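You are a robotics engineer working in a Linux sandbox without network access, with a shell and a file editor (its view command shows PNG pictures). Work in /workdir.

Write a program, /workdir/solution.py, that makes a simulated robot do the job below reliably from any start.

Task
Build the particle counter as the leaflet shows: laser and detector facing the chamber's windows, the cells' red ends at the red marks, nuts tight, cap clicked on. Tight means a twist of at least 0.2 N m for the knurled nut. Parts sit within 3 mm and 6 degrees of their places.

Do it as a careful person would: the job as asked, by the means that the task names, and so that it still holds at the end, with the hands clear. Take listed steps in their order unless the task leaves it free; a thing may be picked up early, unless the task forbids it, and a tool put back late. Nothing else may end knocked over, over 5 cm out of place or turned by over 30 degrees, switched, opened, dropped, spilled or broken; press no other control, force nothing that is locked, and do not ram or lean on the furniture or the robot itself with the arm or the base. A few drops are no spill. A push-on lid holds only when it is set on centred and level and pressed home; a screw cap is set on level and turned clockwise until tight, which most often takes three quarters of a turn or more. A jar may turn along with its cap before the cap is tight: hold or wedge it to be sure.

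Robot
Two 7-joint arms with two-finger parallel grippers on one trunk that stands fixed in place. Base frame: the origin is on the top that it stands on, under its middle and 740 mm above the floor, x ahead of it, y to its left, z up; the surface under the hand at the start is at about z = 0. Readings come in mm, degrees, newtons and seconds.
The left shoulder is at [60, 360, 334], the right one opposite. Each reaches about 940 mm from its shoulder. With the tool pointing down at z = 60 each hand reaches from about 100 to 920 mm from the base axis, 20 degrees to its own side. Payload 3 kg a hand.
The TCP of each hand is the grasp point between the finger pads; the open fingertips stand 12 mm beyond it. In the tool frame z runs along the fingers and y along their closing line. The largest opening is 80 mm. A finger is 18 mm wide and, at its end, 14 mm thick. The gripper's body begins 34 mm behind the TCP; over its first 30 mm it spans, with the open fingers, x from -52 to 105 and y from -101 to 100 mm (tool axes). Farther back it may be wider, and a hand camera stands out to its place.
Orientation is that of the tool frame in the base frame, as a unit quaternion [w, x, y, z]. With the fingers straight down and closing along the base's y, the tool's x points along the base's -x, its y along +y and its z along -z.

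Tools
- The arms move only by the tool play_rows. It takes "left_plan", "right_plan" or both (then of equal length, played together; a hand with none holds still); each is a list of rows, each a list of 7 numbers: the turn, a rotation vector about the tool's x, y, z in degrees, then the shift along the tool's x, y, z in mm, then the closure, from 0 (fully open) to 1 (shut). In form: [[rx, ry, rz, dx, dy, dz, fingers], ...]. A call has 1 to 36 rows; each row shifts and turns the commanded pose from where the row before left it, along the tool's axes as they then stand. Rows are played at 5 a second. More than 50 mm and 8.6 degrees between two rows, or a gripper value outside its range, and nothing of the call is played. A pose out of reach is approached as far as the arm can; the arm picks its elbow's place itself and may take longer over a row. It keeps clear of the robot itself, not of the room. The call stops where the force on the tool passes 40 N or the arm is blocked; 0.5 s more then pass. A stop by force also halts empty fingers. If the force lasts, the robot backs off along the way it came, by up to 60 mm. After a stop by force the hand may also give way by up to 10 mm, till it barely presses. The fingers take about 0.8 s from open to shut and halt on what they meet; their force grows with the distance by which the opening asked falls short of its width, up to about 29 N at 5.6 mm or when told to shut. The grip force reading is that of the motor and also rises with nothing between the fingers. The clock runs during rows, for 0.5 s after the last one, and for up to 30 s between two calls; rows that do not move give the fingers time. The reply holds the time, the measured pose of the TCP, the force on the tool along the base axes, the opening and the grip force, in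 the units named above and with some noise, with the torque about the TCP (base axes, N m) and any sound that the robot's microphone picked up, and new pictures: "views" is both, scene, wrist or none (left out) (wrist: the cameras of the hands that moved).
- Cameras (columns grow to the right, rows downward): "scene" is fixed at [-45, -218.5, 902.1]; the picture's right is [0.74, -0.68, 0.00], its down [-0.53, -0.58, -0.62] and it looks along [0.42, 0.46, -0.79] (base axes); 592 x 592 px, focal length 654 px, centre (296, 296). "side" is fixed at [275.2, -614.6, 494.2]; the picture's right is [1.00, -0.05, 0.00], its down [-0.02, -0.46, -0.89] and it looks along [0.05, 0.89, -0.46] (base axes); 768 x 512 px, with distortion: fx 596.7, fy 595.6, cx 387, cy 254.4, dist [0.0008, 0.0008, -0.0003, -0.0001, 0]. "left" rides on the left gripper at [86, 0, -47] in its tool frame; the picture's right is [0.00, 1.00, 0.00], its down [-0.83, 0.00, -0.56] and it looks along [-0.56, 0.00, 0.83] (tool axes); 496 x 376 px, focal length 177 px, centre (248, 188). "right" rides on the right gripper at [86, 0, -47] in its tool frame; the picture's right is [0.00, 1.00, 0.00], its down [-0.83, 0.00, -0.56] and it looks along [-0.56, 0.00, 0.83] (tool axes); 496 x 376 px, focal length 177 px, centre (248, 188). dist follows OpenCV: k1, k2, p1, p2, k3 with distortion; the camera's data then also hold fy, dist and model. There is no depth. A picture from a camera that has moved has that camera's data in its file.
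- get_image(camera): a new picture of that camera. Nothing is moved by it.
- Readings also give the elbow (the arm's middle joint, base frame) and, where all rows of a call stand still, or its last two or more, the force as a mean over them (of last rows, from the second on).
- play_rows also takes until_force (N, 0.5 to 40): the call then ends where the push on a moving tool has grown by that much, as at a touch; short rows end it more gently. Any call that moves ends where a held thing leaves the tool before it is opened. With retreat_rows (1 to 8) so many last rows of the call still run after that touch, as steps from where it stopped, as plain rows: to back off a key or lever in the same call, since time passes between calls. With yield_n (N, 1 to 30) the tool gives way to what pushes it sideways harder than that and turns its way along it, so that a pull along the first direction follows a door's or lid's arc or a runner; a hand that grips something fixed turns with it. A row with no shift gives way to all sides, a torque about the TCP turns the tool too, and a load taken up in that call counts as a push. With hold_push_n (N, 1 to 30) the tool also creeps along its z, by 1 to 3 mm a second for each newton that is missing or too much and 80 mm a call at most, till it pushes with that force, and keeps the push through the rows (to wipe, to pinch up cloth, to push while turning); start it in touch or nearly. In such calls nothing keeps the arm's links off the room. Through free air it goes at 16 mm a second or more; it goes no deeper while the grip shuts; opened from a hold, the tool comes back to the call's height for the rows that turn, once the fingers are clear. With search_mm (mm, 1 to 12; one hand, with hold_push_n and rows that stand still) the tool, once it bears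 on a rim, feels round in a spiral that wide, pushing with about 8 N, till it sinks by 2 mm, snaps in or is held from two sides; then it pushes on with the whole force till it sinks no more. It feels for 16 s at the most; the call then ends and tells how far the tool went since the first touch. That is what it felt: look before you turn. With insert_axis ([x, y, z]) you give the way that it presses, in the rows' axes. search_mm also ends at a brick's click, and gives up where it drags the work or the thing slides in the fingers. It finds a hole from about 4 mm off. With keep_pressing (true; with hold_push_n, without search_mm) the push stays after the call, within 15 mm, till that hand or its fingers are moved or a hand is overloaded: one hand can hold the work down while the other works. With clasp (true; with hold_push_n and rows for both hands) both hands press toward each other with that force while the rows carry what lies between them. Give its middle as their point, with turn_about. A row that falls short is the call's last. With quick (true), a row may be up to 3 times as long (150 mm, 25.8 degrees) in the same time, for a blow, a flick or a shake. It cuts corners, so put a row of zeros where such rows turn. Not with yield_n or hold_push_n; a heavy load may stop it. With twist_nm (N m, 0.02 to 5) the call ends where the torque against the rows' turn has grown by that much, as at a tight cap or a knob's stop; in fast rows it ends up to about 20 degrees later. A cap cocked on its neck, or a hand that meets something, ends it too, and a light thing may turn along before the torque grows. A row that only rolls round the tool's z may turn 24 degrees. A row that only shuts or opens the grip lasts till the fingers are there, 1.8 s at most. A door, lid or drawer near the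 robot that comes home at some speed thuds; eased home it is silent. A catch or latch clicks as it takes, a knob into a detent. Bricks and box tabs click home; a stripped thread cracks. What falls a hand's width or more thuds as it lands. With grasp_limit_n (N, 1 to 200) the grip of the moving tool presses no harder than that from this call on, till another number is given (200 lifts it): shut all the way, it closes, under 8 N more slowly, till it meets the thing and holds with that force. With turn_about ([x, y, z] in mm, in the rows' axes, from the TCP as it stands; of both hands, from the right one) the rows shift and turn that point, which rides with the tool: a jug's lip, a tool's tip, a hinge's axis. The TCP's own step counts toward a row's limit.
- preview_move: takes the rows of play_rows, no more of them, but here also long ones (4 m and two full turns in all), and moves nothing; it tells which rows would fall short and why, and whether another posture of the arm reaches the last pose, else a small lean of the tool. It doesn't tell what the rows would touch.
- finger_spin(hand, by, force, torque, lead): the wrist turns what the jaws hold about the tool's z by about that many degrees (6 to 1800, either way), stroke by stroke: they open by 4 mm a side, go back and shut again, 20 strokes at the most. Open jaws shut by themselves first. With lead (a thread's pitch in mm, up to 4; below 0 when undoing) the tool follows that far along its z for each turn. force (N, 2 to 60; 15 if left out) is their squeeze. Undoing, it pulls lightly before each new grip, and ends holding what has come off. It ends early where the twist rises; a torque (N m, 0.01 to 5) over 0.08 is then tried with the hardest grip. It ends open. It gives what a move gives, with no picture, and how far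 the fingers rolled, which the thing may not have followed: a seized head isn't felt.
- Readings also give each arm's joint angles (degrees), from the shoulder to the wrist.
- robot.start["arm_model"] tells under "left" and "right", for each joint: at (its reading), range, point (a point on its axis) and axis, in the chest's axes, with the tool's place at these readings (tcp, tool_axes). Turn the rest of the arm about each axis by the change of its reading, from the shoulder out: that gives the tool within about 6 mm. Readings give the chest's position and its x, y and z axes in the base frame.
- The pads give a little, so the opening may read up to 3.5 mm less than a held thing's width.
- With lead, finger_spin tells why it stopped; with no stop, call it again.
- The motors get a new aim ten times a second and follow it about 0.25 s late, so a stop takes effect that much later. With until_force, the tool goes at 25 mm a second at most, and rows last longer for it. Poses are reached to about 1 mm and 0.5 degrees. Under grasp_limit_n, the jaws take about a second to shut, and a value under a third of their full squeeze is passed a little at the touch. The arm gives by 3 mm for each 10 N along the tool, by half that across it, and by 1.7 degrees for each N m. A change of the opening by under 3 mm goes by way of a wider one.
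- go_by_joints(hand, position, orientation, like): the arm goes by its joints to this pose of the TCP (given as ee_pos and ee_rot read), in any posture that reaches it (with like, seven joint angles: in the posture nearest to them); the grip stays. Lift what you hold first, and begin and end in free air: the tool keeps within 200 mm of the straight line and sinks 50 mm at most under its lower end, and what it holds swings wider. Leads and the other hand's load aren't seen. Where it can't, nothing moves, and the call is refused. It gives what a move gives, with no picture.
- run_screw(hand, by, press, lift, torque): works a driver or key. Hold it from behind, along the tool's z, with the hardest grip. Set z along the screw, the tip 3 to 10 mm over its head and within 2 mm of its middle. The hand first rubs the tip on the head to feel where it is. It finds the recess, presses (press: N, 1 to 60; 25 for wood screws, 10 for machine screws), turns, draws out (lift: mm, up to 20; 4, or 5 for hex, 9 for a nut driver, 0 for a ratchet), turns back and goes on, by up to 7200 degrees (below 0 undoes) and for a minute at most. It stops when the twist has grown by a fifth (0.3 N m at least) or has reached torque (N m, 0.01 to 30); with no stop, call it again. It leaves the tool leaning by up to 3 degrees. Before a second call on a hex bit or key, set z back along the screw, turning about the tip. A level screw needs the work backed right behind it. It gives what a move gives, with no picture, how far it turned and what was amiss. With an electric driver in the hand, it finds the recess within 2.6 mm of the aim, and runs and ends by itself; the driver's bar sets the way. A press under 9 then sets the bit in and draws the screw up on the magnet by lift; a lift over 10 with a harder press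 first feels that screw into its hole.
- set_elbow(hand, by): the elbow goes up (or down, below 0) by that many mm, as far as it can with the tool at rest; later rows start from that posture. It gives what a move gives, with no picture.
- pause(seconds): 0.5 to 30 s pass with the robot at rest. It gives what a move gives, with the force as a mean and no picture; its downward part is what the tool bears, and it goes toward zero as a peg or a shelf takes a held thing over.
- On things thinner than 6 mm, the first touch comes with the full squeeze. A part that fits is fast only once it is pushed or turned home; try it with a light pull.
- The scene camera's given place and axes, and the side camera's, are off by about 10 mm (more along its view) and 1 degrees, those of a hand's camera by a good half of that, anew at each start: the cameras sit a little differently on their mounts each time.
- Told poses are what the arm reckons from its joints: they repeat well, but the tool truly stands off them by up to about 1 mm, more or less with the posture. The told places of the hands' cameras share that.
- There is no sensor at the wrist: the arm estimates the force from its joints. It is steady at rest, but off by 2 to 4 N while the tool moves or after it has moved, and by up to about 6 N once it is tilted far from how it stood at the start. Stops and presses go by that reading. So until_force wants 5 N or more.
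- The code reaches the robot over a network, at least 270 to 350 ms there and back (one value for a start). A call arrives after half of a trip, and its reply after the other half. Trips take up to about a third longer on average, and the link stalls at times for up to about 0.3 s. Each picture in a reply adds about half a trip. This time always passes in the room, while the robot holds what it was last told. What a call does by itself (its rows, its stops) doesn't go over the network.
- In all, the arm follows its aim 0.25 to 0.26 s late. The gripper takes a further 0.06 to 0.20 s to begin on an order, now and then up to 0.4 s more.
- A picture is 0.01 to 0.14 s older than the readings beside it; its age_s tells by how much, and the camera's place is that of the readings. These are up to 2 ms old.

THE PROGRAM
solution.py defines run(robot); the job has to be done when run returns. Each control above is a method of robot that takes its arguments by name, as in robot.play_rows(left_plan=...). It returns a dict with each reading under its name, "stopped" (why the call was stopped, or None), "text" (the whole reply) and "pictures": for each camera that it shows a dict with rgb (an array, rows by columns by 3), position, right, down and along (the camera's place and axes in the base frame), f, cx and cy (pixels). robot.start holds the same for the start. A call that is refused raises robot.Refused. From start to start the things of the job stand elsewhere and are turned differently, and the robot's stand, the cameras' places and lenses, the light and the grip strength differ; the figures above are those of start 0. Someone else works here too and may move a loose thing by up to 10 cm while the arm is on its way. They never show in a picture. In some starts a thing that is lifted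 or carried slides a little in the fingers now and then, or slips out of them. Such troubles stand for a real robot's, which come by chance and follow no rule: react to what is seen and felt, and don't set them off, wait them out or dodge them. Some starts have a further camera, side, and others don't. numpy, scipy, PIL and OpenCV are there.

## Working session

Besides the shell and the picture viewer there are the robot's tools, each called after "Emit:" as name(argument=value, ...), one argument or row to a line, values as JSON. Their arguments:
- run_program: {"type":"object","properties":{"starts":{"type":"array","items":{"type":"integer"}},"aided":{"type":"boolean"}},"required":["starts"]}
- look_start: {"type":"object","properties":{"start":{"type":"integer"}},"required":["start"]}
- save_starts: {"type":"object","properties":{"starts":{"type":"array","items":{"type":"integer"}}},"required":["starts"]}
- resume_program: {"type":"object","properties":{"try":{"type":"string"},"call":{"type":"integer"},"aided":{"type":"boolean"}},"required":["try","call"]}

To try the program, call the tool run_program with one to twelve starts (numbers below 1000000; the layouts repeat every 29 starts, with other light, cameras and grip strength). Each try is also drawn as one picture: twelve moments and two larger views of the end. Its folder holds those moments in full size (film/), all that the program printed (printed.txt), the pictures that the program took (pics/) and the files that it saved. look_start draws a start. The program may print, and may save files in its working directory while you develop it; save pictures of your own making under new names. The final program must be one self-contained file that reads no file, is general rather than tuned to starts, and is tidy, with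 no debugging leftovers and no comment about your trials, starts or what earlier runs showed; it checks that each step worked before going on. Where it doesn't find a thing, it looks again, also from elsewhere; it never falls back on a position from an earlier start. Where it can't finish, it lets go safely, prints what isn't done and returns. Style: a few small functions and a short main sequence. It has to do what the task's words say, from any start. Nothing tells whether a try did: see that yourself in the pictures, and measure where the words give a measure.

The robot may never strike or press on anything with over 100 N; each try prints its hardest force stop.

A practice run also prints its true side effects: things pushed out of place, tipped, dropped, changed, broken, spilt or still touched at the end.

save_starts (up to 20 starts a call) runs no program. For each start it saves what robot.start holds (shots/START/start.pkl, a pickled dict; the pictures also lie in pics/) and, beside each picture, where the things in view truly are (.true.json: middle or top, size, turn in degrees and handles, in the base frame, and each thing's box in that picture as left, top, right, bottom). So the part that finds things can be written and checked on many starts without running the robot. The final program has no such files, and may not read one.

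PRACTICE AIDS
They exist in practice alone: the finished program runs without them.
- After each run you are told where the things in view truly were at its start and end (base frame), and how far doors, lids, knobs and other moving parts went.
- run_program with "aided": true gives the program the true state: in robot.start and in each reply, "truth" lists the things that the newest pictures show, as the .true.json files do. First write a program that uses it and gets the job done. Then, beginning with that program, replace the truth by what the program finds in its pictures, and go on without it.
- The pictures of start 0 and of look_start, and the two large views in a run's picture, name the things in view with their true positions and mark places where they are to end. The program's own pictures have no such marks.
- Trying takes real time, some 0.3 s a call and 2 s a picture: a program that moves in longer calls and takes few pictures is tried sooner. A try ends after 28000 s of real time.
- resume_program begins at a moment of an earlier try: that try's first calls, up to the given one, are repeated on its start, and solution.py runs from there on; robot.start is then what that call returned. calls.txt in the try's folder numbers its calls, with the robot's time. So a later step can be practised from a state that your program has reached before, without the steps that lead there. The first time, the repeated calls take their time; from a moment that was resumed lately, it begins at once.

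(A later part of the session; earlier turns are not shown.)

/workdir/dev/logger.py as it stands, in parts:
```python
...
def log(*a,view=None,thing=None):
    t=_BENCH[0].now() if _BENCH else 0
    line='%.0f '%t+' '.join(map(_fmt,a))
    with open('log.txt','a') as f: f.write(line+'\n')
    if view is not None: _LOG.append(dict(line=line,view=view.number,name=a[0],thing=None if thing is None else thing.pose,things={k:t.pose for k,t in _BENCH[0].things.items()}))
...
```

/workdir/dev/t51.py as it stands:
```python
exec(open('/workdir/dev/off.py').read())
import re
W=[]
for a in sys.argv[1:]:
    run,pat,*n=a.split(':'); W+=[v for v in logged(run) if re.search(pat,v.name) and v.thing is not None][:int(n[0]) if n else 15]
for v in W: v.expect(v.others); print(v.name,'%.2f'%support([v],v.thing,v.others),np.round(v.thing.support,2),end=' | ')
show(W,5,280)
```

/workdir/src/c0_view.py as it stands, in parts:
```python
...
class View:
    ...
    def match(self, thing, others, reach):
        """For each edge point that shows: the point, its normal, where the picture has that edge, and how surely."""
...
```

Emit:
run_program(
  starts=[87,88,89,90,95,121],
)

```text
start 87: the program ran to its end; ended at 1681 s after 788 calls; force stops 0; side effects: none; picture: runs/041_start87/film.png
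truly, at the start (base frame, mm): focusing lens middle [341.0, 579.0, 31.0], turned -82.0 degrees; aperture plate middle [349.0, 526.0, 31.0], turned -82.0 degrees; shaping lens middle [356.0, 472.0, 31.0], turned -82.0 degrees; beam stop middle [337.0, 606.0, 31.0], turned -82.0 degrees; collecting lens middle [352.0, 499.0, 31.0], turned -82.0 degrees; detector plate middle [345.0, 553.0, 31.0], turned -82.0 degrees; laser module middle [488.0, 589.0, 18.0], turned 145.0 degrees; scattering chamber middle [125.0, 551.0, 23.0], turned 26.0 degrees; sheath sleeve middle [500.0, 674.0, 12.0], turned -43.0 degrees; sample jet middle [341.0, 254.0, 28.0], turned -42.0 degrees; exhaust capsule middle [488.0, 243.0, 28.0], turned 124.0 degrees; air pump middle [567.0, -57.0, 22.0], turned -84.0 degrees; battery cell middle [275.0, 57.0, 9.0], turned 161.0 degrees; battery cell middle [294.0, -32.0, 16.0], turned 105.0 degrees; spacer sleeve middle [204.0, 249.0, 7.0], turned -121.0 degrees; spacer sleeve middle [430.0, 451.0, 7.0], turned 162.0 degrees
truly, at the end (base frame, mm): focusing lens middle [420.0, 328.0, 29.0], turned -91.0 degrees; aperture plate middle [420.0, 306.0, 29.0], turned 90.0 degrees; shaping lens middle [420.0, 284.0, 29.0], turned 90.0 degrees; beam stop middle [420.0, 194.0, 29.0], turned 90.0 degrees; collecting lens middle [420.0, 168.0, 29.0], turned 91.0 degrees; detector plate middle [420.0, 138.0, 29.0], turned -90.0 degrees; laser module middle [420.0, 364.0, 26.0], turned -90.0 degrees; scattering chamber middle [420.0, 239.0, 31.0], turned -90.0 degrees; sheath sleeve middle [421.0, 240.0, 54.0], turned -72.0 degrees; sample jet middle [421.0, 240.0, 71.0], turned -87.0 degrees; exhaust capsule middle [327.0, 248.0, 36.0], turned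 124.0 degrees; air pump middle [327.0, 290.0, 30.0], turned -90.0 degrees; battery cell middle [345.0, 357.0, 17.0], turned -90.0 degrees; battery cell middle [308.0, 356.0, 17.0], turned -90.0 degrees; spacer sleeve middle [327.0, 198.0, 15.0], turned -135.0 degrees; spacer sleeve middle [327.0, 122.0, 15.0], turned 72.0 degrees
real 1412 s, cpu 167 s

start 88: the program ran to its end; ended at 1625 s after 789 calls; force stops 0; side effects: none; picture: runs/041_start88/film.png
truly, at the start (base frame, mm): focusing lens middle [357.0, 592.0, 31.0], turned -100.0 degrees; aperture plate middle [347.0, 539.0, 31.0], turned -100.0 degrees; shaping lens middle [338.0, 486.0, 31.0], turned -100.0 degrees; beam stop middle [362.0, 619.0, 31.0], turned -100.0 degrees; collecting lens middle [343.0, 512.0, 31.0], turned -100.0 degrees; detector plate middle [352.0, 566.0, 31.0], turned -100.0 degrees; laser module middle [147.0, 553.0, 18.0], turned 123.0 degrees; scattering chamber middle [263.0, 698.0, 23.0], turned -64.0 degrees; sheath sleeve middle [494.0, 518.0, 12.0], turned -45.0 degrees; sample jet middle [367.0, 132.0, 28.0], turned -106.0 degrees; exhaust capsule middle [197.0, 256.0, 28.0], turned -103.0 degrees; air pump middle [537.0, -17.0, 22.0], turned 116.0 degrees; battery cell middle [113.0, 116.0, 9.0], turned 90.0 degrees; battery cell middle [361.0, 36.0, 9.0], turned -156.0 degrees; spacer sleeve middle [428.0, 30.0, 7.0], turned 14.0 degrees; spacer sleeve middle [463.0, 95.0, 7.0], turned 55.0 degrees
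truly, at the end (base frame, mm): focusing lens middle [420.0, 328.0, 29.0], turned -90.0 degrees; aperture plate middle [420.0, 307.0, 29.0], turned -90.0 degrees; shaping lens middle [420.0, 284.0, 29.0], turned 91.0 degrees; beam stop middle [420.0, 194.0, 29.0], turned 91.0 degrees; collecting lens middle [420.0, 168.0, 29.0], turned 90.0 degrees; detector plate middle [420.0, 138.0, 29.0], turned -90.0 degrees; laser module middle [420.0, 364.0, 26.0], turned -90.0 degrees; scattering chamber middle [420.0, 239.0, 31.0], turned 90.0 degrees; sheath sleeve middle [420.0, 240.0, 54.0], turned -30.0 degrees; sample jet middle [421.0, 240.0, 71.0], turned -122.0 degrees; exhaust capsule middle [327.0, 248.0, 36.0], turned -104.0 degrees; air pump middle [327.0, 290.0, 30.0], turned -90.0 degrees; battery cell middle [309.0, 357.0, 17.0], turned -90.0 degrees; battery cell middle [345.0, 356.0, 17.0], turned -90.0 degrees; spacer sleeve middle [327.0, 198.0, 15.0], turned 13.0 degrees; spacer sleeve middle [327.0, 123.0, 15.0], turned 70.0 degrees
real 1395 s, cpu 157 s

start 89: the program ran to its end; ended at 1896 s after 828 calls; force stops 0; side effects: none; picture: runs/041_start89/film.png
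truly, at the start (base frame, mm): focusing lens middle [398.0, 377.0, 31.0], turned -97.0 degrees; aperture plate middle [391.0, 324.0, 31.0], turned -97.0 degrees; shaping lens middle [384.0, 270.0, 31.0], turned -97.0 degrees; beam stop middle [401.0, 404.0, 31.0], turned -97.0 degrees; collecting lens middle [387.0, 297.0, 31.0], turned -97.0 degrees; detector plate middle [394.0, 351.0, 31.0], turned -97.0 degrees; laser module middle [221.0, 240.0, 18.0], turned -33.0 degrees; scattering chamber middle [221.0, 366.0, 23.0], turned -19.0 degrees; sheath sleeve middle [477.0, 259.0, 12.0], turned -52.0 degrees; sample jet middle [276.0, 372.0, 20.0], turned 120.0 degrees; exhaust capsule middle [355.0, 14.0, 36.0], turned -179.0 degrees; air pump middle [413.0, -177.0, 22.0], turned -67.0 degrees; battery cell middle [275.0, -328.0, 9.0], turned 144.0 degrees; battery cell middle [372.0, -239.0, 9.0], turned 32.0 degrees; spacer sleeve middle [490.0, -31.0, 7.0], turned -139.0 degrees; spacer sleeve middle [276.0, -129.0, 7.0], turned -57.0 degrees
truly, at the end (base frame, mm): focusing lens middle [420.0, 128.0, 29.0], turned -90.0 degrees; aperture plate middle [420.0, 106.0, 29.0], turned -90.0 degrees; shaping lens middle [420.0, 84.0, 29.0], turned -90.0 degrees; beam stop middle [420.0, -6.0, 29.0], turned -89.0 degrees; collecting lens middle [420.0, -32.0, 29.0], turned -90.0 degrees; detector plate middle [420.0, -62.0, 29.0], turned -90.0 degrees; laser module middle [420.0, 164.0, 26.0], turned -90.0 degrees; scattering chamber middle [420.0, 39.0, 31.0], turned -90.0 degrees; sheath sleeve middle [419.0, 39.0, 54.0], turned -99.0 degrees; sample jet middle [420.0, 39.0, 71.0], turned 173.0 degrees; exhaust capsule middle [327.0, 48.0, 36.0], turned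 167.0 degrees; air pump middle [327.0, 90.0, 30.0], turned -89.0 degrees; battery cell middle [309.0, 157.0, 17.0], turned -90.0 degrees; battery cell middle [345.0, 157.0, 17.0], turned -90.0 degrees; spacer sleeve middle [327.0, -78.0, 15.0], turned -79.0 degrees; spacer sleeve middle [327.0, -2.0, 15.0], turned -102.0 degrees
real 1882 s, cpu 506 s

start 90: the program ran to its end; ended at 1625 s after 668 calls; force stops 0; side effects: none; picture: runs/041_start90/film.png
truly, at the start (base frame, mm): focusing lens middle [362.0, 697.0, 31.0], turned -85.0 degrees; aperture plate middle [366.0, 643.0, 31.0], turned -85.0 degrees; shaping lens middle [370.0, 589.0, 31.0], turned -85.0 degrees; beam stop middle [359.0, 724.0, 31.0], turned -85.0 degrees; collecting lens middle [368.0, 616.0, 31.0], turned -85.0 degrees; detector plate middle [364.0, 670.0, 31.0], turned -85.0 degrees; laser module middle [242.0, 545.0, 18.0], turned 123.0 degrees; scattering chamber middle [226.0, 670.0, 23.0], turned 12.0 degrees; sheath sleeve middle [467.0, 704.0, 12.0], turned 81.0 degrees; sample jet middle [301.0, 162.0, 20.0], turned -88.0 degrees; exhaust capsule middle [95.0, 545.0, 28.0], turned 131.0 degrees; air pump middle [341.0, 112.0, 22.0], turned 44.0 degrees; battery cell middle [113.0, 20.0, 9.0], turned 109.0 degrees; battery cell middle [320.0, 30.0, 9.0], turned 89.0 degrees; spacer sleeve middle [163.0, 56.0, 7.0], turned 150.0 degrees; spacer sleeve middle [262.0, 359.0, 7.0], turned -141.0 degrees
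truly, at the end (base frame, mm): focusing lens middle [420.0, 428.0, 29.0], turned -90.0 degrees; aperture plate middle [420.0, 406.0, 29.0], turned 90.0 degrees; shaping lens middle [420.0, 384.0, 29.0], turned -90.0 degrees; beam stop middle [418.0, 294.0, 31.0], turned -90.0 degrees; collecting lens middle [420.0, 268.0, 29.0], turned -90.0 degrees; detector plate middle [420.0, 238.0, 29.0], turned -90.0 degrees; laser module middle [420.0, 465.0, 26.0], turned -90.0 degrees; scattering chamber middle [420.0, 339.0, 31.0], turned -90.0 degrees; sheath sleeve middle [420.0, 340.0, 54.0], turned 51.0 degrees; sample jet middle [420.0, 339.0, 71.0], turned -103.0 degrees; exhaust capsule middle [327.0, 348.0, 36.0], turned 26.0 degrees; air pump middle [327.0, 390.0, 30.0], turned -90.0 degrees; battery cell middle [308.0, 457.0, 17.0], turned -90.0 degrees; battery cell middle [345.0, 456.0, 17.0], turned -90.0 degrees; spacer sleeve middle [327.0, 298.0, 15.0], turned 149.0 degrees; spacer sleeve middle [327.0, 222.0, 15.0], turned -141.0 degrees
real 1442 s, cpu 182 s

start 95: the program ran to its end; ended at 518 s after 212 calls; force stops 0; side effects: none; picture: runs/041_start95/film.png
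truly, at the start (base frame, mm): focusing lens middle [345.0, 428.0, 31.0], turned -79.0 degrees; aperture plate middle [355.0, 375.0, 31.0], turned -79.0 degrees; shaping lens middle [366.0, 322.0, 31.0], turned -79.0 degrees; beam stop middle [340.0, 454.0, 31.0], turned -79.0 degrees; collecting lens middle [361.0, 348.0, 31.0], turned -79.0 degrees; detector plate middle [350.0, 401.0, 31.0], turned -79.0 degrees; laser module middle [551.0, 289.0, 18.0], turned -16.0 degrees; scattering chamber middle [197.0, 283.0, 23.0], turned 51.0 degrees; sheath sleeve middle [490.0, 244.0, 12.0], turned -54.0 degrees; sample jet middle [431.0, 233.0, 20.0], turned -43.0 degrees; exhaust capsule middle [241.0, 400.0, 12.0], turned 105.0 degrees; air pump middle [65.0, -60.0, 22.0], turned 3.0 degrees; battery cell middle [116.0, -225.0, 9.0], turned -145.0 degrees; battery cell middle [282.0, -317.0, 9.0], turned -136.0 degrees; spacer sleeve middle [127.0, 232.0, 7.0], turned 155.0 degrees; spacer sleeve middle [379.0, 263.0, 7.0], turned -66.0 degrees
truly, at the end (base frame, mm): focusing lens middle [420.0, 129.0, 29.0], turned -90.0 degrees; aperture plate middle [420.0, 106.0, 29.0], turned -90.0 degrees; shaping lens middle [420.0, 84.0, 29.0], turned -90.0 degrees; beam stop middle [340.0, 454.0, 31.0], turned -79.0 degrees; collecting lens middle [361.0, 348.0, 31.0], turned -79.0 degrees; detector plate middle [349.0, 405.0, 31.0], turned -79.0 degrees; laser module middle [420.0, 164.0, 26.0], turned -90.0 degrees; scattering chamber middle [420.0, 40.0, 31.0], turned -90.0 degrees; sheath sleeve middle [490.0, 244.0, 12.0], turned -54.0 degrees; sample jet middle [431.0, 233.0, 20.0], turned -43.0 degrees; exhaust capsule middle [241.0, 400.0, 12.0], turned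 105.0 degrees; air pump middle [65.0, -60.0, 22.0], turned 3.0 degrees; battery cell middle [116.0, -225.0, 9.0], turned -145.0 degrees; battery cell middle [282.0, -317.0, 9.0], turned -136.0 degrees; spacer sleeve middle [127.0, 232.0, 7.0], turned 155.0 degrees; spacer sleeve middle [379.0, 263.0, 7.0], turned -66.0 degrees
Not done: green lens, purple lens, yellow lens, sleeve, jet, cap, cell 1, cell 2, spacer 1, spacer 2, capsule, pump, board, nut 1, nut 2 (the green lens was not found).
real 564 s, cpu 118 s

start 121: the program ran to its end; ended at 1365 s after 587 calls; force stops 0; side effects: none; picture: runs/041_start121/film.png
truly, at the start (base frame, mm): focusing lens middle [280.0, 305.0, 31.0], turned -99.0 degrees; aperture plate middle [272.0, 252.0, 31.0], turned -99.0 degrees; shaping lens middle [264.0, 198.0, 31.0], turned -99.0 degrees; beam stop middle [284.0, 332.0, 31.0], turned -99.0 degrees; collecting lens middle [268.0, 225.0, 31.0], turned -99.0 degrees; detector plate middle [276.0, 278.0, 31.0], turned -99.0 degrees; laser module middle [201.0, 376.0, 18.0], turned 93.0 degrees; scattering chamber middle [436.0, 321.0, 23.0], turned -98.0 degrees; sheath sleeve middle [445.0, 101.0, 12.0], turned -107.0 degrees; sample jet middle [462.0, 259.0, 20.0], turned 110.0 degrees; exhaust capsule middle [442.0, -36.0, 28.0], turned -47.0 degrees; air pump middle [391.0, -272.0, 22.0], turned -171.0 degrees; battery cell middle [109.0, -205.0, 9.0], turned -166.0 degrees; battery cell middle [228.0, -300.0, 16.0], turned 86.0 degrees; spacer sleeve middle [138.0, -64.0, 7.0], turned 167.0 degrees; spacer sleeve middle [92.0, 139.0, 7.0], turned -135.0 degrees
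truly, at the end (base frame, mm): focusing lens middle [370.0, 78.0, 29.0], turned -91.0 degrees; aperture plate middle [370.0, 56.0, 29.0], turned -90.0 degrees; shaping lens middle [370.0, 34.0, 29.0], turned -90.0 degrees; beam stop middle [370.0, -56.0, 29.0], turned -90.0 degrees; collecting lens middle [370.0, -82.0, 29.0], turned -90.0 degrees; detector plate middle [370.0, -112.0, 29.0], turned -89.0 degrees; laser module middle [370.0, 114.0, 26.0], turned -90.0 degrees; scattering chamber middle [370.0, -11.0, 31.0], turned -90.0 degrees; sheath sleeve middle [370.0, -10.0, 54.0], turned -111.0 degrees; sample jet middle [371.0, -11.0, 71.0], turned 49.0 degrees; exhaust capsule middle [277.0, -2.0, 36.0], turned -32.0 degrees; air pump middle [277.0, 40.0, 30.0], turned -90.0 degrees; battery cell middle [295.0, 106.0, 17.0], turned -90.0 degrees; battery cell middle [259.0, 106.0, 17.0], turned -90.0 degrees; spacer sleeve middle [277.0, -52.0, 15.0], turned 166.0 degrees; spacer sleeve middle [277.0, -128.0, 15.0], turned -106.0 degrees
real 1241 s, cpu 145 s
```

```bash
cd /workdir; dev/E runs/041_start{87,88,89,121}; dev/L 041_start95 340 1000 "head pan" | cut -c1-140 | tail -22; grep "yellow lens" runs/041_start90/log.txt | cut -c1-140;  rm -f v/s.png; python dev/t51.py "041_start90:yellow lens" "041_start95:green lens:10" >/dev/null
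```

```text
== runs/041_start87 refused 1
256 chamber TROUBLE Lost chamber|445 purple lens SLID|820 board pressed sank [1.3 -0.7 0.2|839 nut 1 SLID|852 nut 1 pressed sank [0.0 -1.1 1.8|1340 nut 2 SLID|1354 nut 2 pressed sank [0.3 -1.1 2.5|
== runs/041_start88 refused 1
336 red lens SLID|346 red lens pressed sank [0.4 -1.4 -1.3|370 blue lens SLID|444 purple lens pressed sank [-0.4 -1.1 0.0|468 yellow lens SLID|769 pump pressed sank [0.2 -0.9 0.3|818 nut 1 SLID|832 nut 1 pressed sank [-0.1 -1.3 1.8|
== runs/041_start89 refused 2
202 chamber TROUBLE Lost chamber|232 chamber TROUBLE Lost chamber|483 yellow lens pressed sank [0.0 -0.7 0.4|574 cap SLID|663 cap TROUBLE Trouble the cap cannot be set down|719 cap end -0.04 False|730 cap end -0.05 False|737 cap end 0.53 True|737 cap no plan|841 cap TROUBLE Lost cap|862 cap end 0.01 True|1551 nut 2 SLID|1565 nut 2 pressed sank [0.2 -0.1 1.8|
== runs/041_start121 refused 1
222 laser pressed sank [1.3 0.2 2.3|245 white lens SLID|405 yellow lens pressed sank [-0.4 -0.4 -0.3|626 spacer 2 SLID|1129 nut 2 SLID|1142 nut 2 pressed sank [0.3 0.5 1.6|
343 green lens seen 0.52 [0.5 0.4 0 0 0 0.5]
346 green lens right down None [0.5 0.2 -0.2 -0.1 0 0.2] slant -0.97
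348 green lens shut -0.50 [0.4 0.1 -0.4 -0.1 0 0.2] [0.9 -0.5 0.8]
350 green lens not in the hand -12.20
350 green lens TROUBLE Lost green lens
373 green lens located [18.0 -13.4] [346.7 407.2 26.6] [0 -0.4 0.9]
412 green lens located [13.9] [348.3 402.9 21.0] [0 0 1.0]
433 green lens located [14.5] [348.4 402.5 21.1] [0 0 1.0]
511 green lens located [9.0] [347.5 406.1 22.6] [-0.2 -0.5 0.8]
412 yellow lens plan left 0.06 0.21 0.25
423 yellow lens seen 0.51 [0.3 0.7 -0.0 -0.0 -0.0 0.2]
426 yellow lens left down None [0.5 -0.4 0.0 0.1 -0.1 -0.1] slant -1.00
428 yellow lens shut -0.50 [0.4 -0.4 -0.1 0.0 0.0 -0.1] [1.4 -1.7 -0.9]
430 yellow lens lifted None -0.50
435 yellow lens in hand 0.51 0.63 0.63 [-2.6 0.0 1.9 -0.0 2.1 0.0]
435 yellow lens SLID
437 yellow lens in hand 0.63 0.64 0.64 [-0.3 -0.0 0.2 -0.0 0.2 0.0]
437 yellow lens seat [0.3 -0.1 0.0] slant -1.00
442 yellow lens lowered F [0.0 -1.2 7.9] [-0.7 -3.7 0.4] 
461 yellow lens pressed None [-0.7 -3.0 -2.1] [16.5 0.2 3.9] 
466 yellow lens seen 0.52 [2.5 1.6 0.0 0.0 0.0 -7.0]
466 yellow lens TROUBLE Lost yellow lens
481 yellow lens located [64.6 55.9] [417.7 294.2 29.0] [0.0 -0.0 1.0]
481 yellow lens located [64.6 55.9] [417.7 294.2 29.0] [0.0 -0.0 1.0]
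481 yellow lens located [64.6 55.9] [417.7 294.2 29.0] [0.0 -0.0 1.0]
481 yellow lens DONE install
```

View /workdir/v/s.png

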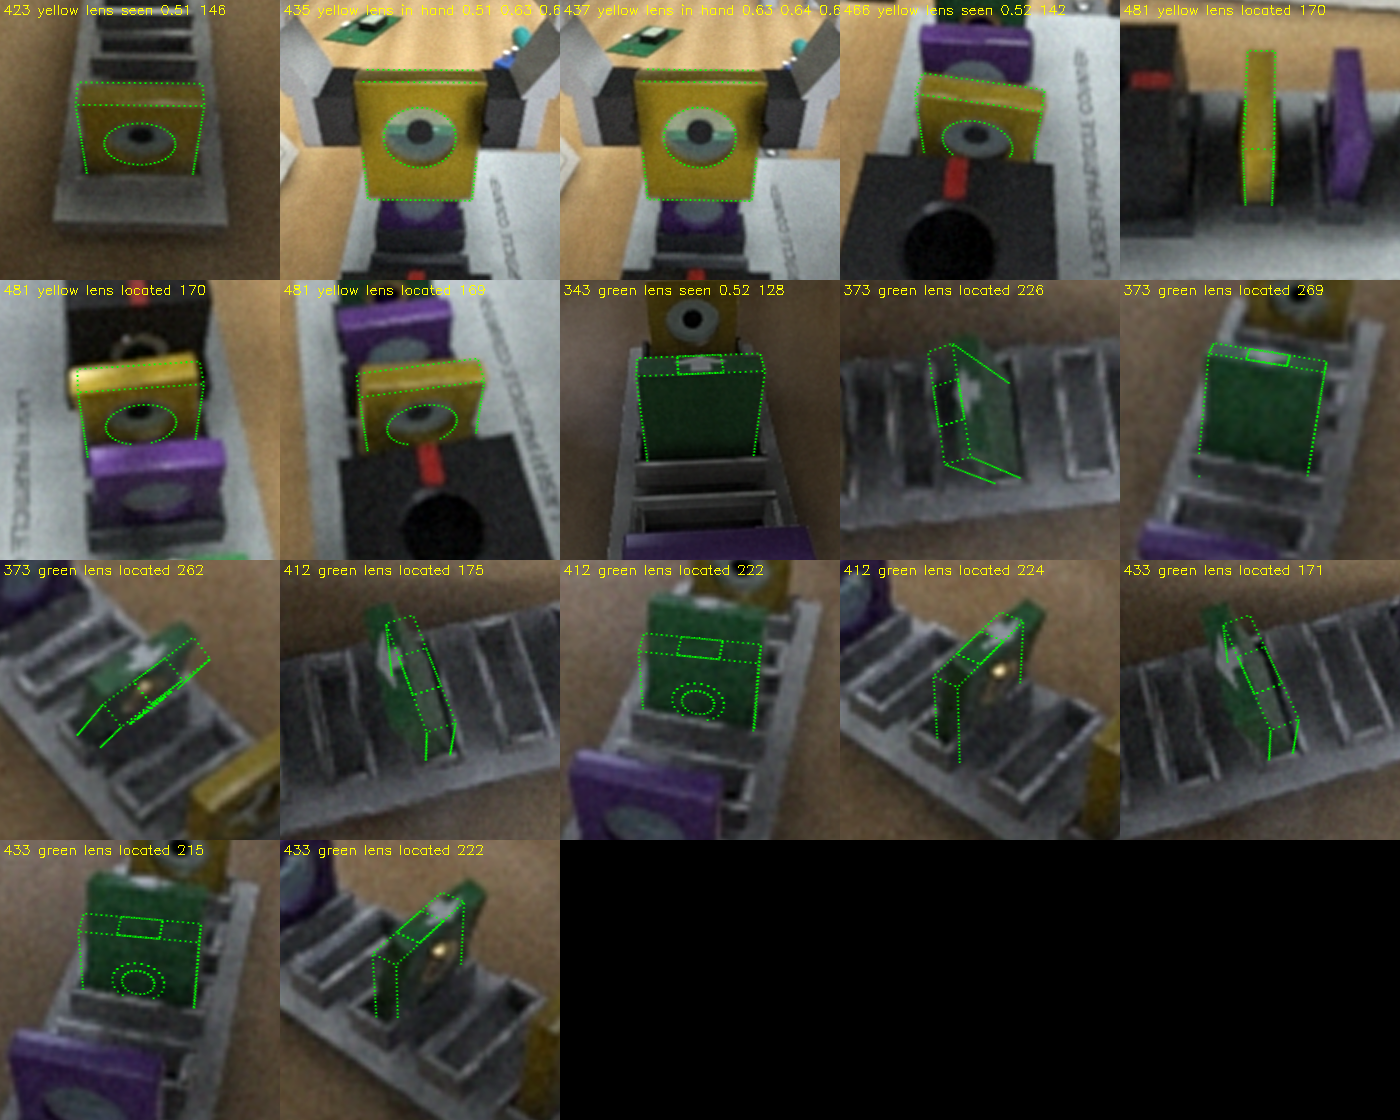

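```bash
cd /workdir && cat > dev/t56.py <<'EOF'
import glob,re,numpy as np,collections
D=collections.defaultdict(list); R=collections.defaultdict(list)
for f in sorted(glob.glob('runs/03[45]_*/log.txt')+glob.glob('runs/04*/log.txt')):
    L=[l for l in open(f) if l[0].isdigit()]; prev=''
    for i,l in enumerate(L):
        m=re.match(r'\d+ (.*) in hand (\S+) (\S+) (\S+) \[(.*)\]',l)
        if m and 'lifted' in L[i-1]:
            k=m[1].rstrip(' 12'); k='lens' if 'lens' in k else k; v=np.array(m[5].split(),float); D[k].append([v[0]*-.83+v[2]*.55,v[0]*.55+v[2]*.83,v[4]])
        m=re.match(r'\d+ (.*) seen (\S+) \[(.*)\]',l)
        if m and i+1<len(L) and 'DONE' in L[i+1]:
            k=m[1].rstrip(' 12'); k='lens' if 'lens' in k else k; v=np.array(m[3].split(),float); R[k].append([np.hypot(*v[:2]),abs(v[5])])
for k,v in D.items():
    v=np.array(v); print('%-8s %3d'%(k,len(v)),*['%s %s'%(n,np.percentile(v[:,j],[0,10,50,90,100]).round(1)) for j,n in enumerate(['ray','across','tilt'])])
for k,v in R.items():
    v=np.array(v); print('%-8s %3d'%(k,len(v)),*[np.percentile(v[:,j],[50,90,100]).round(1) for j in range(2)],end=' | ')
EOF
python dev/t56.py; echo; dev/L 041_start89 555 870 "head pan" | cut -c1-120
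```

```text
jet       31 ray [-3.1 -1.5 -0.7  1.7  7.2] across [-0.7 -0.6 -0.3  0.5  1.2] tilt [-3.3 -2.3 -0.3  3.   5.8]
chamber   21 ray [-0.5 -0.3  0.2  0.6  0.8] across [-0.6 -0.5 -0.2  0.1  0.5] tilt [-0.7 -0.1  0.2  0.6  0.7]
laser     20 ray [-0.9 -0.6  0.3  1.1  1.7] across [-1.2 -0.4 -0.   1.1  5.6] tilt [-9.7 -1.3  0.   1.8 12.6]
lens     120 ray [0.3 1.  1.9 3.2 8.7] across [-0.7 -0.4 -0.1  0.3  8.8] tilt [-11.2  -0.4   0.6   2.6   8.9]
sleeve    19 ray [-1.7 -0.5  0.7  1.5  2.3] across [-0.8 -0.5 -0.2  0.1  0.2] tilt [-1.9 -1.7 -1.1 -0.6 -0.3]
cap       20 ray [-4.8 -1.5 -0.8  0.3  0.5] across [-0.7 -0.5 -0.2  0.3  0.4] tilt [-3.2 -2.3 -1.1  0.4  9.6]
cell      41 ray [-2.8 -1.7 -1.   1.7  4.4] across [-0.6 -0.5 -0.2  0.1  0.7] tilt [-13.2  -0.1   0.8   1.5   6.9]
spacer    45 ray [-1.9  0.5  1.7  2.2  4.7] across [-0.6 -0.4 -0.2  0.2  0.8] tilt [-4.1 -0.2  2.4  3.9  4.7]
capsule   26 ray [-0.9 -0.1  0.8  1.4  1.6] across [-0.8 -0.6 -0.   0.1  0.6] tilt [-1.  -0.8 -0.2  0.1  1.5]
pump      20 ray [-0.1  0.4  0.6  1.4  1.7] across [-0.6 -0.4 -0.2  0.3  0.5] tilt [-1.3 -1.  -0.4  0.2  1.1]
board     18 ray [-0.9 -0.7 -0.1  0.9  1.6] across [-0.9 -0.7 -0.4 -0.1  1.8] tilt [-1.4 -1.   0.3  0.7 12.6]
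nut       34 ray [-3.4 -2.8 -2.1 -1.3 -1. ] across [-1.8 -0.7 -0.5 -0.1  0.5] tilt [-0.5  0.4  2.6  3.2  6.8]
chamber   19 [0.5 0.9 1.9] [0.1 0.4 0.4] | laser     19 [0.7 0.9 1.1] [0.4 0.9 1.1] | lens     115 [0.4 0.8 2.1] [0.4 1.  4.2] | sleeve    19 [0.8 1.2 1.3] [0.2 0.4 0.5] | jet       18 [0.5 1.  1.4] [0.4 0.4 0.5] | cap       17 [0.9 1.3 1.5] [0.1 0.4 0.5] | cell      35 [0.9 1.3 2.4] [0.2 0.7 1.4] | spacer    33 [0.6 0.9 1.2] [0.3 0.5 0.5] | capsule   16 [0.6 0.9 1. ] [0.2 0.4 0.5] | pump      17 [0.5 1.  1.4] [0.5 1.  1.9] | board     17 [0.8 1.  1.2] [0.1 0.3 0.6] | nut       34 [0.4 0.7 1.9] [0.2 0.5 0.5] | 
562 cap seen 0.73 [-0.3 -0.4 0 0 0 0.2]
566 cap left down None [0.7 0.4 0.2 0 0.1 0.3] slant -0.97
567 cap shut -1.20 [0.6 0.4 0 -0.1 0.1 -0.2] [-0.2 0 2.8]
574 cap in hand 0.27 0.27 0.39 [4.2 0 -2.3 0 9.6 0]
574 cap SLID
577 cap in hand 0.47 0.51 0.51 [0.8 0 -0.4 0 0.3 0]
582 cap lowered F [0.7 -1.1 11.0] [-1.3 -1.9 2.3] 
      > the left tool went since the first touch: [0.6, -5.4, 0.4]
599 cap pressed None [1.3 -6.0 11.1] [0.6 0.1 7.6] 
602 cap pressed None [2.5 -7.7 9.6] [-0.8 -1.4 21.1] 
607 cap in hand 0.03 0.04 0.04 [0.3 0 -0.3 0 0.1 0]
611 cap lowered F [0.2 -0.7 11.1] [-3.1 -0.8 0.2] 
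      > the left tool went since the first touch: [-4.5, -2.9, 0.6]
628 cap pressed None [-4.0 -3.2 11.4] [1.1 -0.9 6.6] 
631 cap pressed None [-2.9 -4.8 9.8] [-0.7 1.4 21.7] 
636 cap in hand 0.36 0.56 0.56 [0.8 0 -0.8 0 0.1 0]
641 cap lowered F [0.7 0 10.7] [-1.1 -1.8 3.6] 
      > the left tool went since the first touch: [-5.0, 1.6, 0.4]
658 cap pressed None [-4.0 1.1 10.9] [-0.9 -1.9 6.6] 
661 cap pressed None [-2.8 1.2 9.4] [-2.5 -1.6 21.1] 
663 cap TROUBLE Trouble the cap cannot be set down
714 cap located [70.1 -10.0] [376.1 57.2 14.9] [0 1.0 0]
719 cap end -0.04 False
730 cap end -0.05 False
737 cap end 0.53 True
737 cap no plan
737 cap plan left 0 4.80 0.44
780 cap seen 0.66 [-0.3 0 -0.3 0 0.8 0]
783 cap left down None [-0.3 0.3 -0.6 0 0.2 0] slant -0.97
785 cap shut -2.00 [-0.4 0.2 -0.7 0 0.2 0] [-0.5 -1.2 2.5]
794 cap in hand 0.53 0.61 0.61 [0.3 -0.1 0 0 1.7 0]
799 cap lowered F [0.8 0.7 0] [-1.7 -0.6 2.1] 
803 cap seen 0.55 [1.2 0 0.6 0 -1.0 0]
803 cap plan left 0.73 3.28 7.68
813 cap seen 0.57 [0 0 0.2 0 -1.6 0]
817 cap left down None [-0.8 -0.6 -1.2 -0.3 -0.1 0.1] slant -0.91
818 cap shut -1.30 [-0.9 -0.6 -1.1 -0.3 -0.1 0.1] [-0.2 0.8 2.6]
831 cap in hand 0.53 0.53 0.53 [0.2 0 -0.1 0 0.2 0]
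      > heard: snap
836 cap lowered F [-0.1 -0.1 1.0] [-3.7 -0.8 -0.9] 
841 cap seen 0.52 [3.1 0.4 0 0 0 -0.4]
841 cap TROUBLE Lost cap
857 cap located [-5.7 61.6] [419.4 38.7 88.5] [0 0 1.0]
862 cap end 0.01 True
862 cap DONE install
862 cell 1 plan left 0.42 0.48 1.30
```

```bash
cd /workdir && wc -l src/*.py && cat src/h_do.py
```

```text
   90 src/a_geo.py
   34 src/b00_colours.py
  142 src/b05_shapes.py
  117 src/b1_kit.py
  157 src/c0_view.py
  241 src/c1_find.py
  177 src/d_arm.py
  177 src/e_plan.py
  156 src/f0_grip.py
  193 src/g0_survey.py
  285 src/h_do.py
   68 src/i_nuts.py
   20 src/k_run.py
 1857 total
# ---------------------------------------------------------------- handling

STILL = np.zeros(6)


def confirm(bench, name, view):
    """Measures a part anew where it is thought to be."""
    thing, others = bench.things[name], bench.others(name)
    view.expect(others)
    found = polish([view], thing, others)
    log(name, "seen", found.score, step_of(inv(thing.pose) @ thing.shape.nearest(found.pose, thing.pose)), view=view, thing=found)
    if found.score + 0.15 * thing.refound < min(0.25, 0.5 * thing.score):
        raise Lost(name)
    thing.pose = thing.shape.nearest(found.pose, thing.pose)


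def as_seen(bench, view, pose):
    """A pose on the base plate, shifted as the plate is in this picture."""
    plate = Thing(PLATE, bench.plate.pose)
    fit([view], plate, bench.others("plate"), (1, 1, 1, 0.1, 0.1, 0.2), (2.5, 1.5))
    return shift(*(plate.pose @ inv(bench.plate.pose) @ pose - pose)[:2, 3]) @ pose


def hover(bench, arm, stop, boxes, *without):
    """Brings the tool over the stop."""
    pose = shift(z=LIFT) @ stop.pose
    bench.park(bench.arms[arm is bench.arms[0]])
    try:
        if max(gap(arm.pose, pose)) > 12 or not arm.slide(pose):
            bench.room(arm, *without).travel(stop.joints, pose, boxes)
    except NoWay:
        arm.failed.append(stop.pose)
        raise


def approach(bench, arm, stop):
    """Brings the empty hand over the stop, and gives its picture from there."""
    arm.open_to(stop.opening)
    hover(bench, arm, stop, hand_boxes(stop.opening))
    return arm.picture()


class Hold:
    """A part in a hand."""

    def __init__(self, bench, name, plan):
        self.bench, self.name, self.thing = bench, name, bench.things[name]
        self.arm, self.width, self.pose = plan.arm, plan.grip.width, inv(plan.grip.pose)
        self.end, self.clicked = plan.end, False

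    def check(self):
        """Follows the part while the fingers show that it is between them."""
        self.thing.pose = self.arm.pose @ self.pose
        self.clicked |= "snap" in self.arm.reply["text"]
        if not -4 < self.arm.opening - self.width < 2.5:
            log(self.name, "not in the hand", self.arm.opening - self.width)
            raise Lost(self.name)

    def take(self, stop):
        """Grips the part and lifts it; tells whether it lay close enough to where the grip was planned for."""
        arm, before = self.arm, self.thing.pose
        confirm(self.bench, self.name, approach(self.bench, arm, stop))
        grasp = self.thing.pose @ inv(before) @ stop.pose
        if max(np.divide(gap(grasp, stop.pose), (3, 5))) > 1:
            return False
        arrived = arm.slide(grasp, 25, until_force=10)
        log(self.name, arm.side, "down", arm.reply["stopped"], step_of(inv(grasp) @ arm.pose), "slant", grasp[Z, Z])
        if not arrived:
            arm.failed.append(stop.pose)
            raise Lost(self.name)
        arm.open_to(0)
        self.pose = motion(step_of(inv(arm.pose) @ grasp) * (1, 0, 1, 0, 1, 0)) @ self.pose
        log(self.name, "shut", arm.opening - self.width, step_of(inv(grasp) @ arm.pose), arm.force)
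        self.check()
        arm.slide(shift(z=LIFT) @ grasp, 60)
        log(self.name, "lifted", arm.reply["stopped"], arm.opening - self.width)
        self.check()
        return True

    def look(self):
        """Sees whether the part has slid in the fingers; gives the picture, or None if it has."""
        view, others = self.arm.picture(), self.bench.others(self.name)
        self.check()
        view.expect(others)
        tool = view.pose @ inv(self.arm.mount)
        tries = [Thing(self.thing.shape, tool @ shift(*down * -tool[Z, :3]) @ turn(Y, tilt) @ self.pose)
                 for down, tilt in itertools.product((0, 4, 8), (0, -10, 10))]
        for thing in tries:
            fit([view], thing, others, (3, 0.2, 3, 0.2, 8, 0.2), (4, 2.5, 1.5), tool)
            thing.score = support([view], thing, others)
        found = max(tries, key=lambda thing: thing.score + 0.05 * (thing is tries[0]))
        middle = shift(*apply(self.pose, self.thing.shape.middle))
        slid = step_of(inv(middle) @ inv(tool) @ found.pose @ inv(self.pose) @ middle)
        still = support([view], Thing(self.thing.shape, tool @ self.pose), others)
        log(self.name, "in hand", still, tries[0].score, found.score, slid, view=view, thing=found)
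        if found.score > still + 0.1 and (norm(slid[:3]) > 2.5 or norm(slid[3:]) > 5):
            self.pose = inv(tool) @ found.pose
            log(self.name, "SLID")
            return None
        return view

    def bring(self, goals):
        """Carries the part over the best of the goals; gives the stop, the goal and a picture."""
        for _ in range(6):
            room = self.bench.room(self.arm, self.name)
            poses = all_variants(kind_of(self.name), goals) @ inv(self.pose)
            stop = best_stop(room, stops(room.around(goals[0]), poses, self.width, 12, 30, -0.9), 30)
            if stop.joints is None:
                break
            body = apply(self.pose, self.thing.shape.corners)
            try:
                hover(self.bench, self.arm, stop, np.vstack([hand_boxes(self.width), [[body.min(0), body.max(0)]]]), self.name)
            except NoWay:
                continue
            finally:
                self.check()
            view = self.look()
            if view:
                return stop, stop.pose @ self.pose, view
        raise NoWay("the %s cannot be set down as it is held" % self.name)

    def lower(self, goal):
        """Lowers the part till it bears on something; gives how far it is then above the goal."""
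        self.arm.slide(shift(z=32) @ goal @ inv(self.pose), 60)
        self.arm.slide(shift(z=-5) @ goal @ inv(self.pose), 15, until_force=8)
        self.check()
        log(self.name, "lowered", self.arm.reply["stopped"], (self.thing.pose - goal)[:3, 3], self.arm.force, heard(self.arm))
        return self.thing.pose[Z, 3] - goal[Z, 3]

    def press(self, goal, force, **options):
        """Pushes the part down; gives how far it is then above the goal."""
        self.arm.play([STILL] * 10, hold_push_n=force, insert_axis=(-self.arm.pose[Z, :3]).tolist(), **options)
        self.arm.aim = self.arm.pose
        self.check()
        log(self.name, "pressed", self.arm.reply["stopped"], (self.thing.pose - goal)[:3, 3], self.arm.force, heard(self.arm))
        return self.thing.pose[Z, 3] - goal[Z, 3]

    def release(self, stop, goal):
        self.arm.open_to(stop.opening)
        self.arm.slide(shift(z=LIFT) @ self.arm.pose, 80)
        self.thing.pose, self.thing.refound = goal, 0
        confirm(self.bench, self.name, self.arm.picture())

    def set_down(self, choices):
        """Puts the part on the table, at the first list of poses that the arm can get to."""
        for goals in choices:
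            with contextlib.suppress(NoWay):
                stop, goal, _ = self.bring(goals)
                self.lower(goal)
                return self.release(stop, self.thing.shape.resting(goal, 0))
        raise Trouble("the %s cannot be set down" % self.name)

    def insert(self):
        """Puts the part into its seat; the cap has to click."""
        for _ in range(3):
            stop, goal, view = self.bring([self.bench.seat(self.name)])
            aim = as_seen(self.bench, view, goal)
            log(self.name, "seat", (aim - goal)[:3, 3], "slant", stop.pose[Z, Z])
            home = self.lower(aim) < 2 or self.press(aim, 12, search_mm=5) < 3
            if self.name == "cap":
                home = self.clicked or self.press(aim, 22) < 3 and self.clicked
            if home:
                return self.release(stop, goal)
            self.arm.failed.append(stop.pose)
            self.arm.slide(shift(z=LIFT) @ stop.pose, 40)
        raise NoWay("the %s does not go into its seat" % self.name)


def plan_for(bench, name, start, goals, hemmed_in=False):
    rooms, kind = [bench.room(arm, name) for arm in bench.arms], kind_of(name)
    return best_plan(rooms, kind, start, goals, tight_grips(rooms[0].around(start), kind, start) if hemmed_in else grips(kind))


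def take(bench, name, goals, hemmed_in=False):
    """Picks the part with a grip that suits one of the goals; None if there is no such grip."""
    for _ in range(10):
        plan = plan_for(bench, name, bench.things[name].pose, goals, hemmed_in)
        if plan is None:
            log(name, "no plan")
            return None
        log(name, "plan", plan.arm.side, plan.grip.cost, plan.start.cost, plan.end.cost)
        hold = Hold(bench, name, plan)
        with contextlib.suppress(NoWay):
            if hold.take(plan.start):
                return hold
    return None


def parking(bench, name):
    """Lists of poses on free spots: upright ones first, then those from which the part can be seated or stood up.

    A small part that has fallen over can be turned only by a hand that stays a little higher."""
    thing, spots = bench.things[name], bench.free_spots(name)
    ways, levels = rests(thing.shape, True), [shift(z=z) for z in (0, 6, 12, 20) if not z or thing.pose[Z, Z] < 0.7]
    upright = ways[:, Z, Z] > 0.9
    yield from (level @ spot @ ways[upright] for level in levels for spot in spots)
    for spot, is_last_step in itertools.product(spots[:2], (True, False)):
        goals = [bench.seat(name)] if is_last_step else levels[-1] @ spot @ ways[upright]
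        poses = [pose for pose in spot @ ways[~upright] if plan_for(bench, name, pose, goals)]
        yield from (level @ np.array(poses) for level in levels if poses)


def move_aside(bench, name, hemmed_in=False):
    """Sets a part on a free spot, upright if possible; tells whether it could be gripped for that."""
    for goals in parking(bench, name):
        hold = take(bench, name, goals, hemmed_in)
        if hold:
            bench.moves[name] += 1
            hold.set_down(itertools.chain([goals], parking(bench, name)))
            return True
    return False


def let_go(bench):
    """Sets down whatever a hand holds, and takes the hands out of the low room."""
    for arm in bench.arms:
        if arm.closure == 1 and arm.opening > 5:
            arm.slide(shift(z=15 - arm.pose[Z, 3]) @ arm.pose, 25, until_force=8)
        if arm.closure == 1:
            arm.open_to(arm.opening + 6)
        if arm.pose[Z, 3] < 90:
            arm.slide(shift(z=90 - arm.pose[Z, 3]) @ arm.pose, 60)


def persist(bench, step, name):
    """Repeats a step till it tells that it is done, and finds the parts that get lost on the way."""
    for arm in bench.arms:
        arm.failed.clear()
    for _ in range(12):
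        try:
            if step(bench, name):
                return
        except Trouble as trouble:
            log(name, "TROUBLE", type(trouble).__name__, trouble)
            let_go(bench)
            bench.locate(trouble.args[0] if isinstance(trouble, Lost) else name)
    raise Trouble("the %s does not get to its place" % name)


def clear_away(bench, name):
    """Moves a part that stands on the base plate, or so close to it that the parts before it would shut it in."""
    thing, later = bench.things[name], copy.copy(bench)
    later.things = bench.things | {other: Thing(shape_of(other), bench.seat(other)) for other in ORDER[:ORDER.index(name)]}
    outside = (np.abs(thing.middle - bench.plate.middle)[:2] - SLAB.corners.max(0)[:2]).max()
    in_the_way = outside < 3 or outside < 100 and not (plan_for(later, name, thing.pose, [bench.seat(name)])
                                                       or plan_for(later, name, thing.pose, next(parking(later, name))))
    if in_the_way:
        move_aside(bench, name)
    return True


def is_seated(bench, name):
    thing, seat = bench.things[name], bench.seat(name)
    return norm(thing.middle - apply(seat, thing.shape.middle)) < 2.5 and thing.shape.angle_between(thing.pose, seat) < 5


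def make_room(bench, name):
    """Moves the part to a free spot, or else a loose part that stands close to it or to its seat."""
    places = np.array([bench.things[name].middle, bench.seat(name)[:3, 3]])
    apart = {other: norm(places - bench.things[other].middle).min() for other in ORDER[ORDER.index(name):]}
    moves = sorted([(apart[other] + 45 * bench.moves[other], other, False) for other in apart] + [(110, name, True)])
    if not any(move_aside(bench, other, hemmed_in) for cost, other, hemmed_in in moves if cost < 150):
        raise Trouble("the %s cannot be gripped" % name)


def install(bench, name):
    """Brings a part to its seat, by way of a free spot if need be; tells whether it is seen there."""
    if is_seated(bench, name):
        bench.things[name].pose = bench.seat(name)
        return True
    hold = take(bench, name, [bench.seat(name)])
    if not hold:
        make_room(bench, name)
        return False
    try:
        hold.insert()
    except NoWay:
        hold.arm.failed.append(hold.end.pose)
        hold.set_down(parking(bench, name))
        return False
    if not is_seated(bench, name):
        raise Lost(name)
    return install(bench, name)
```

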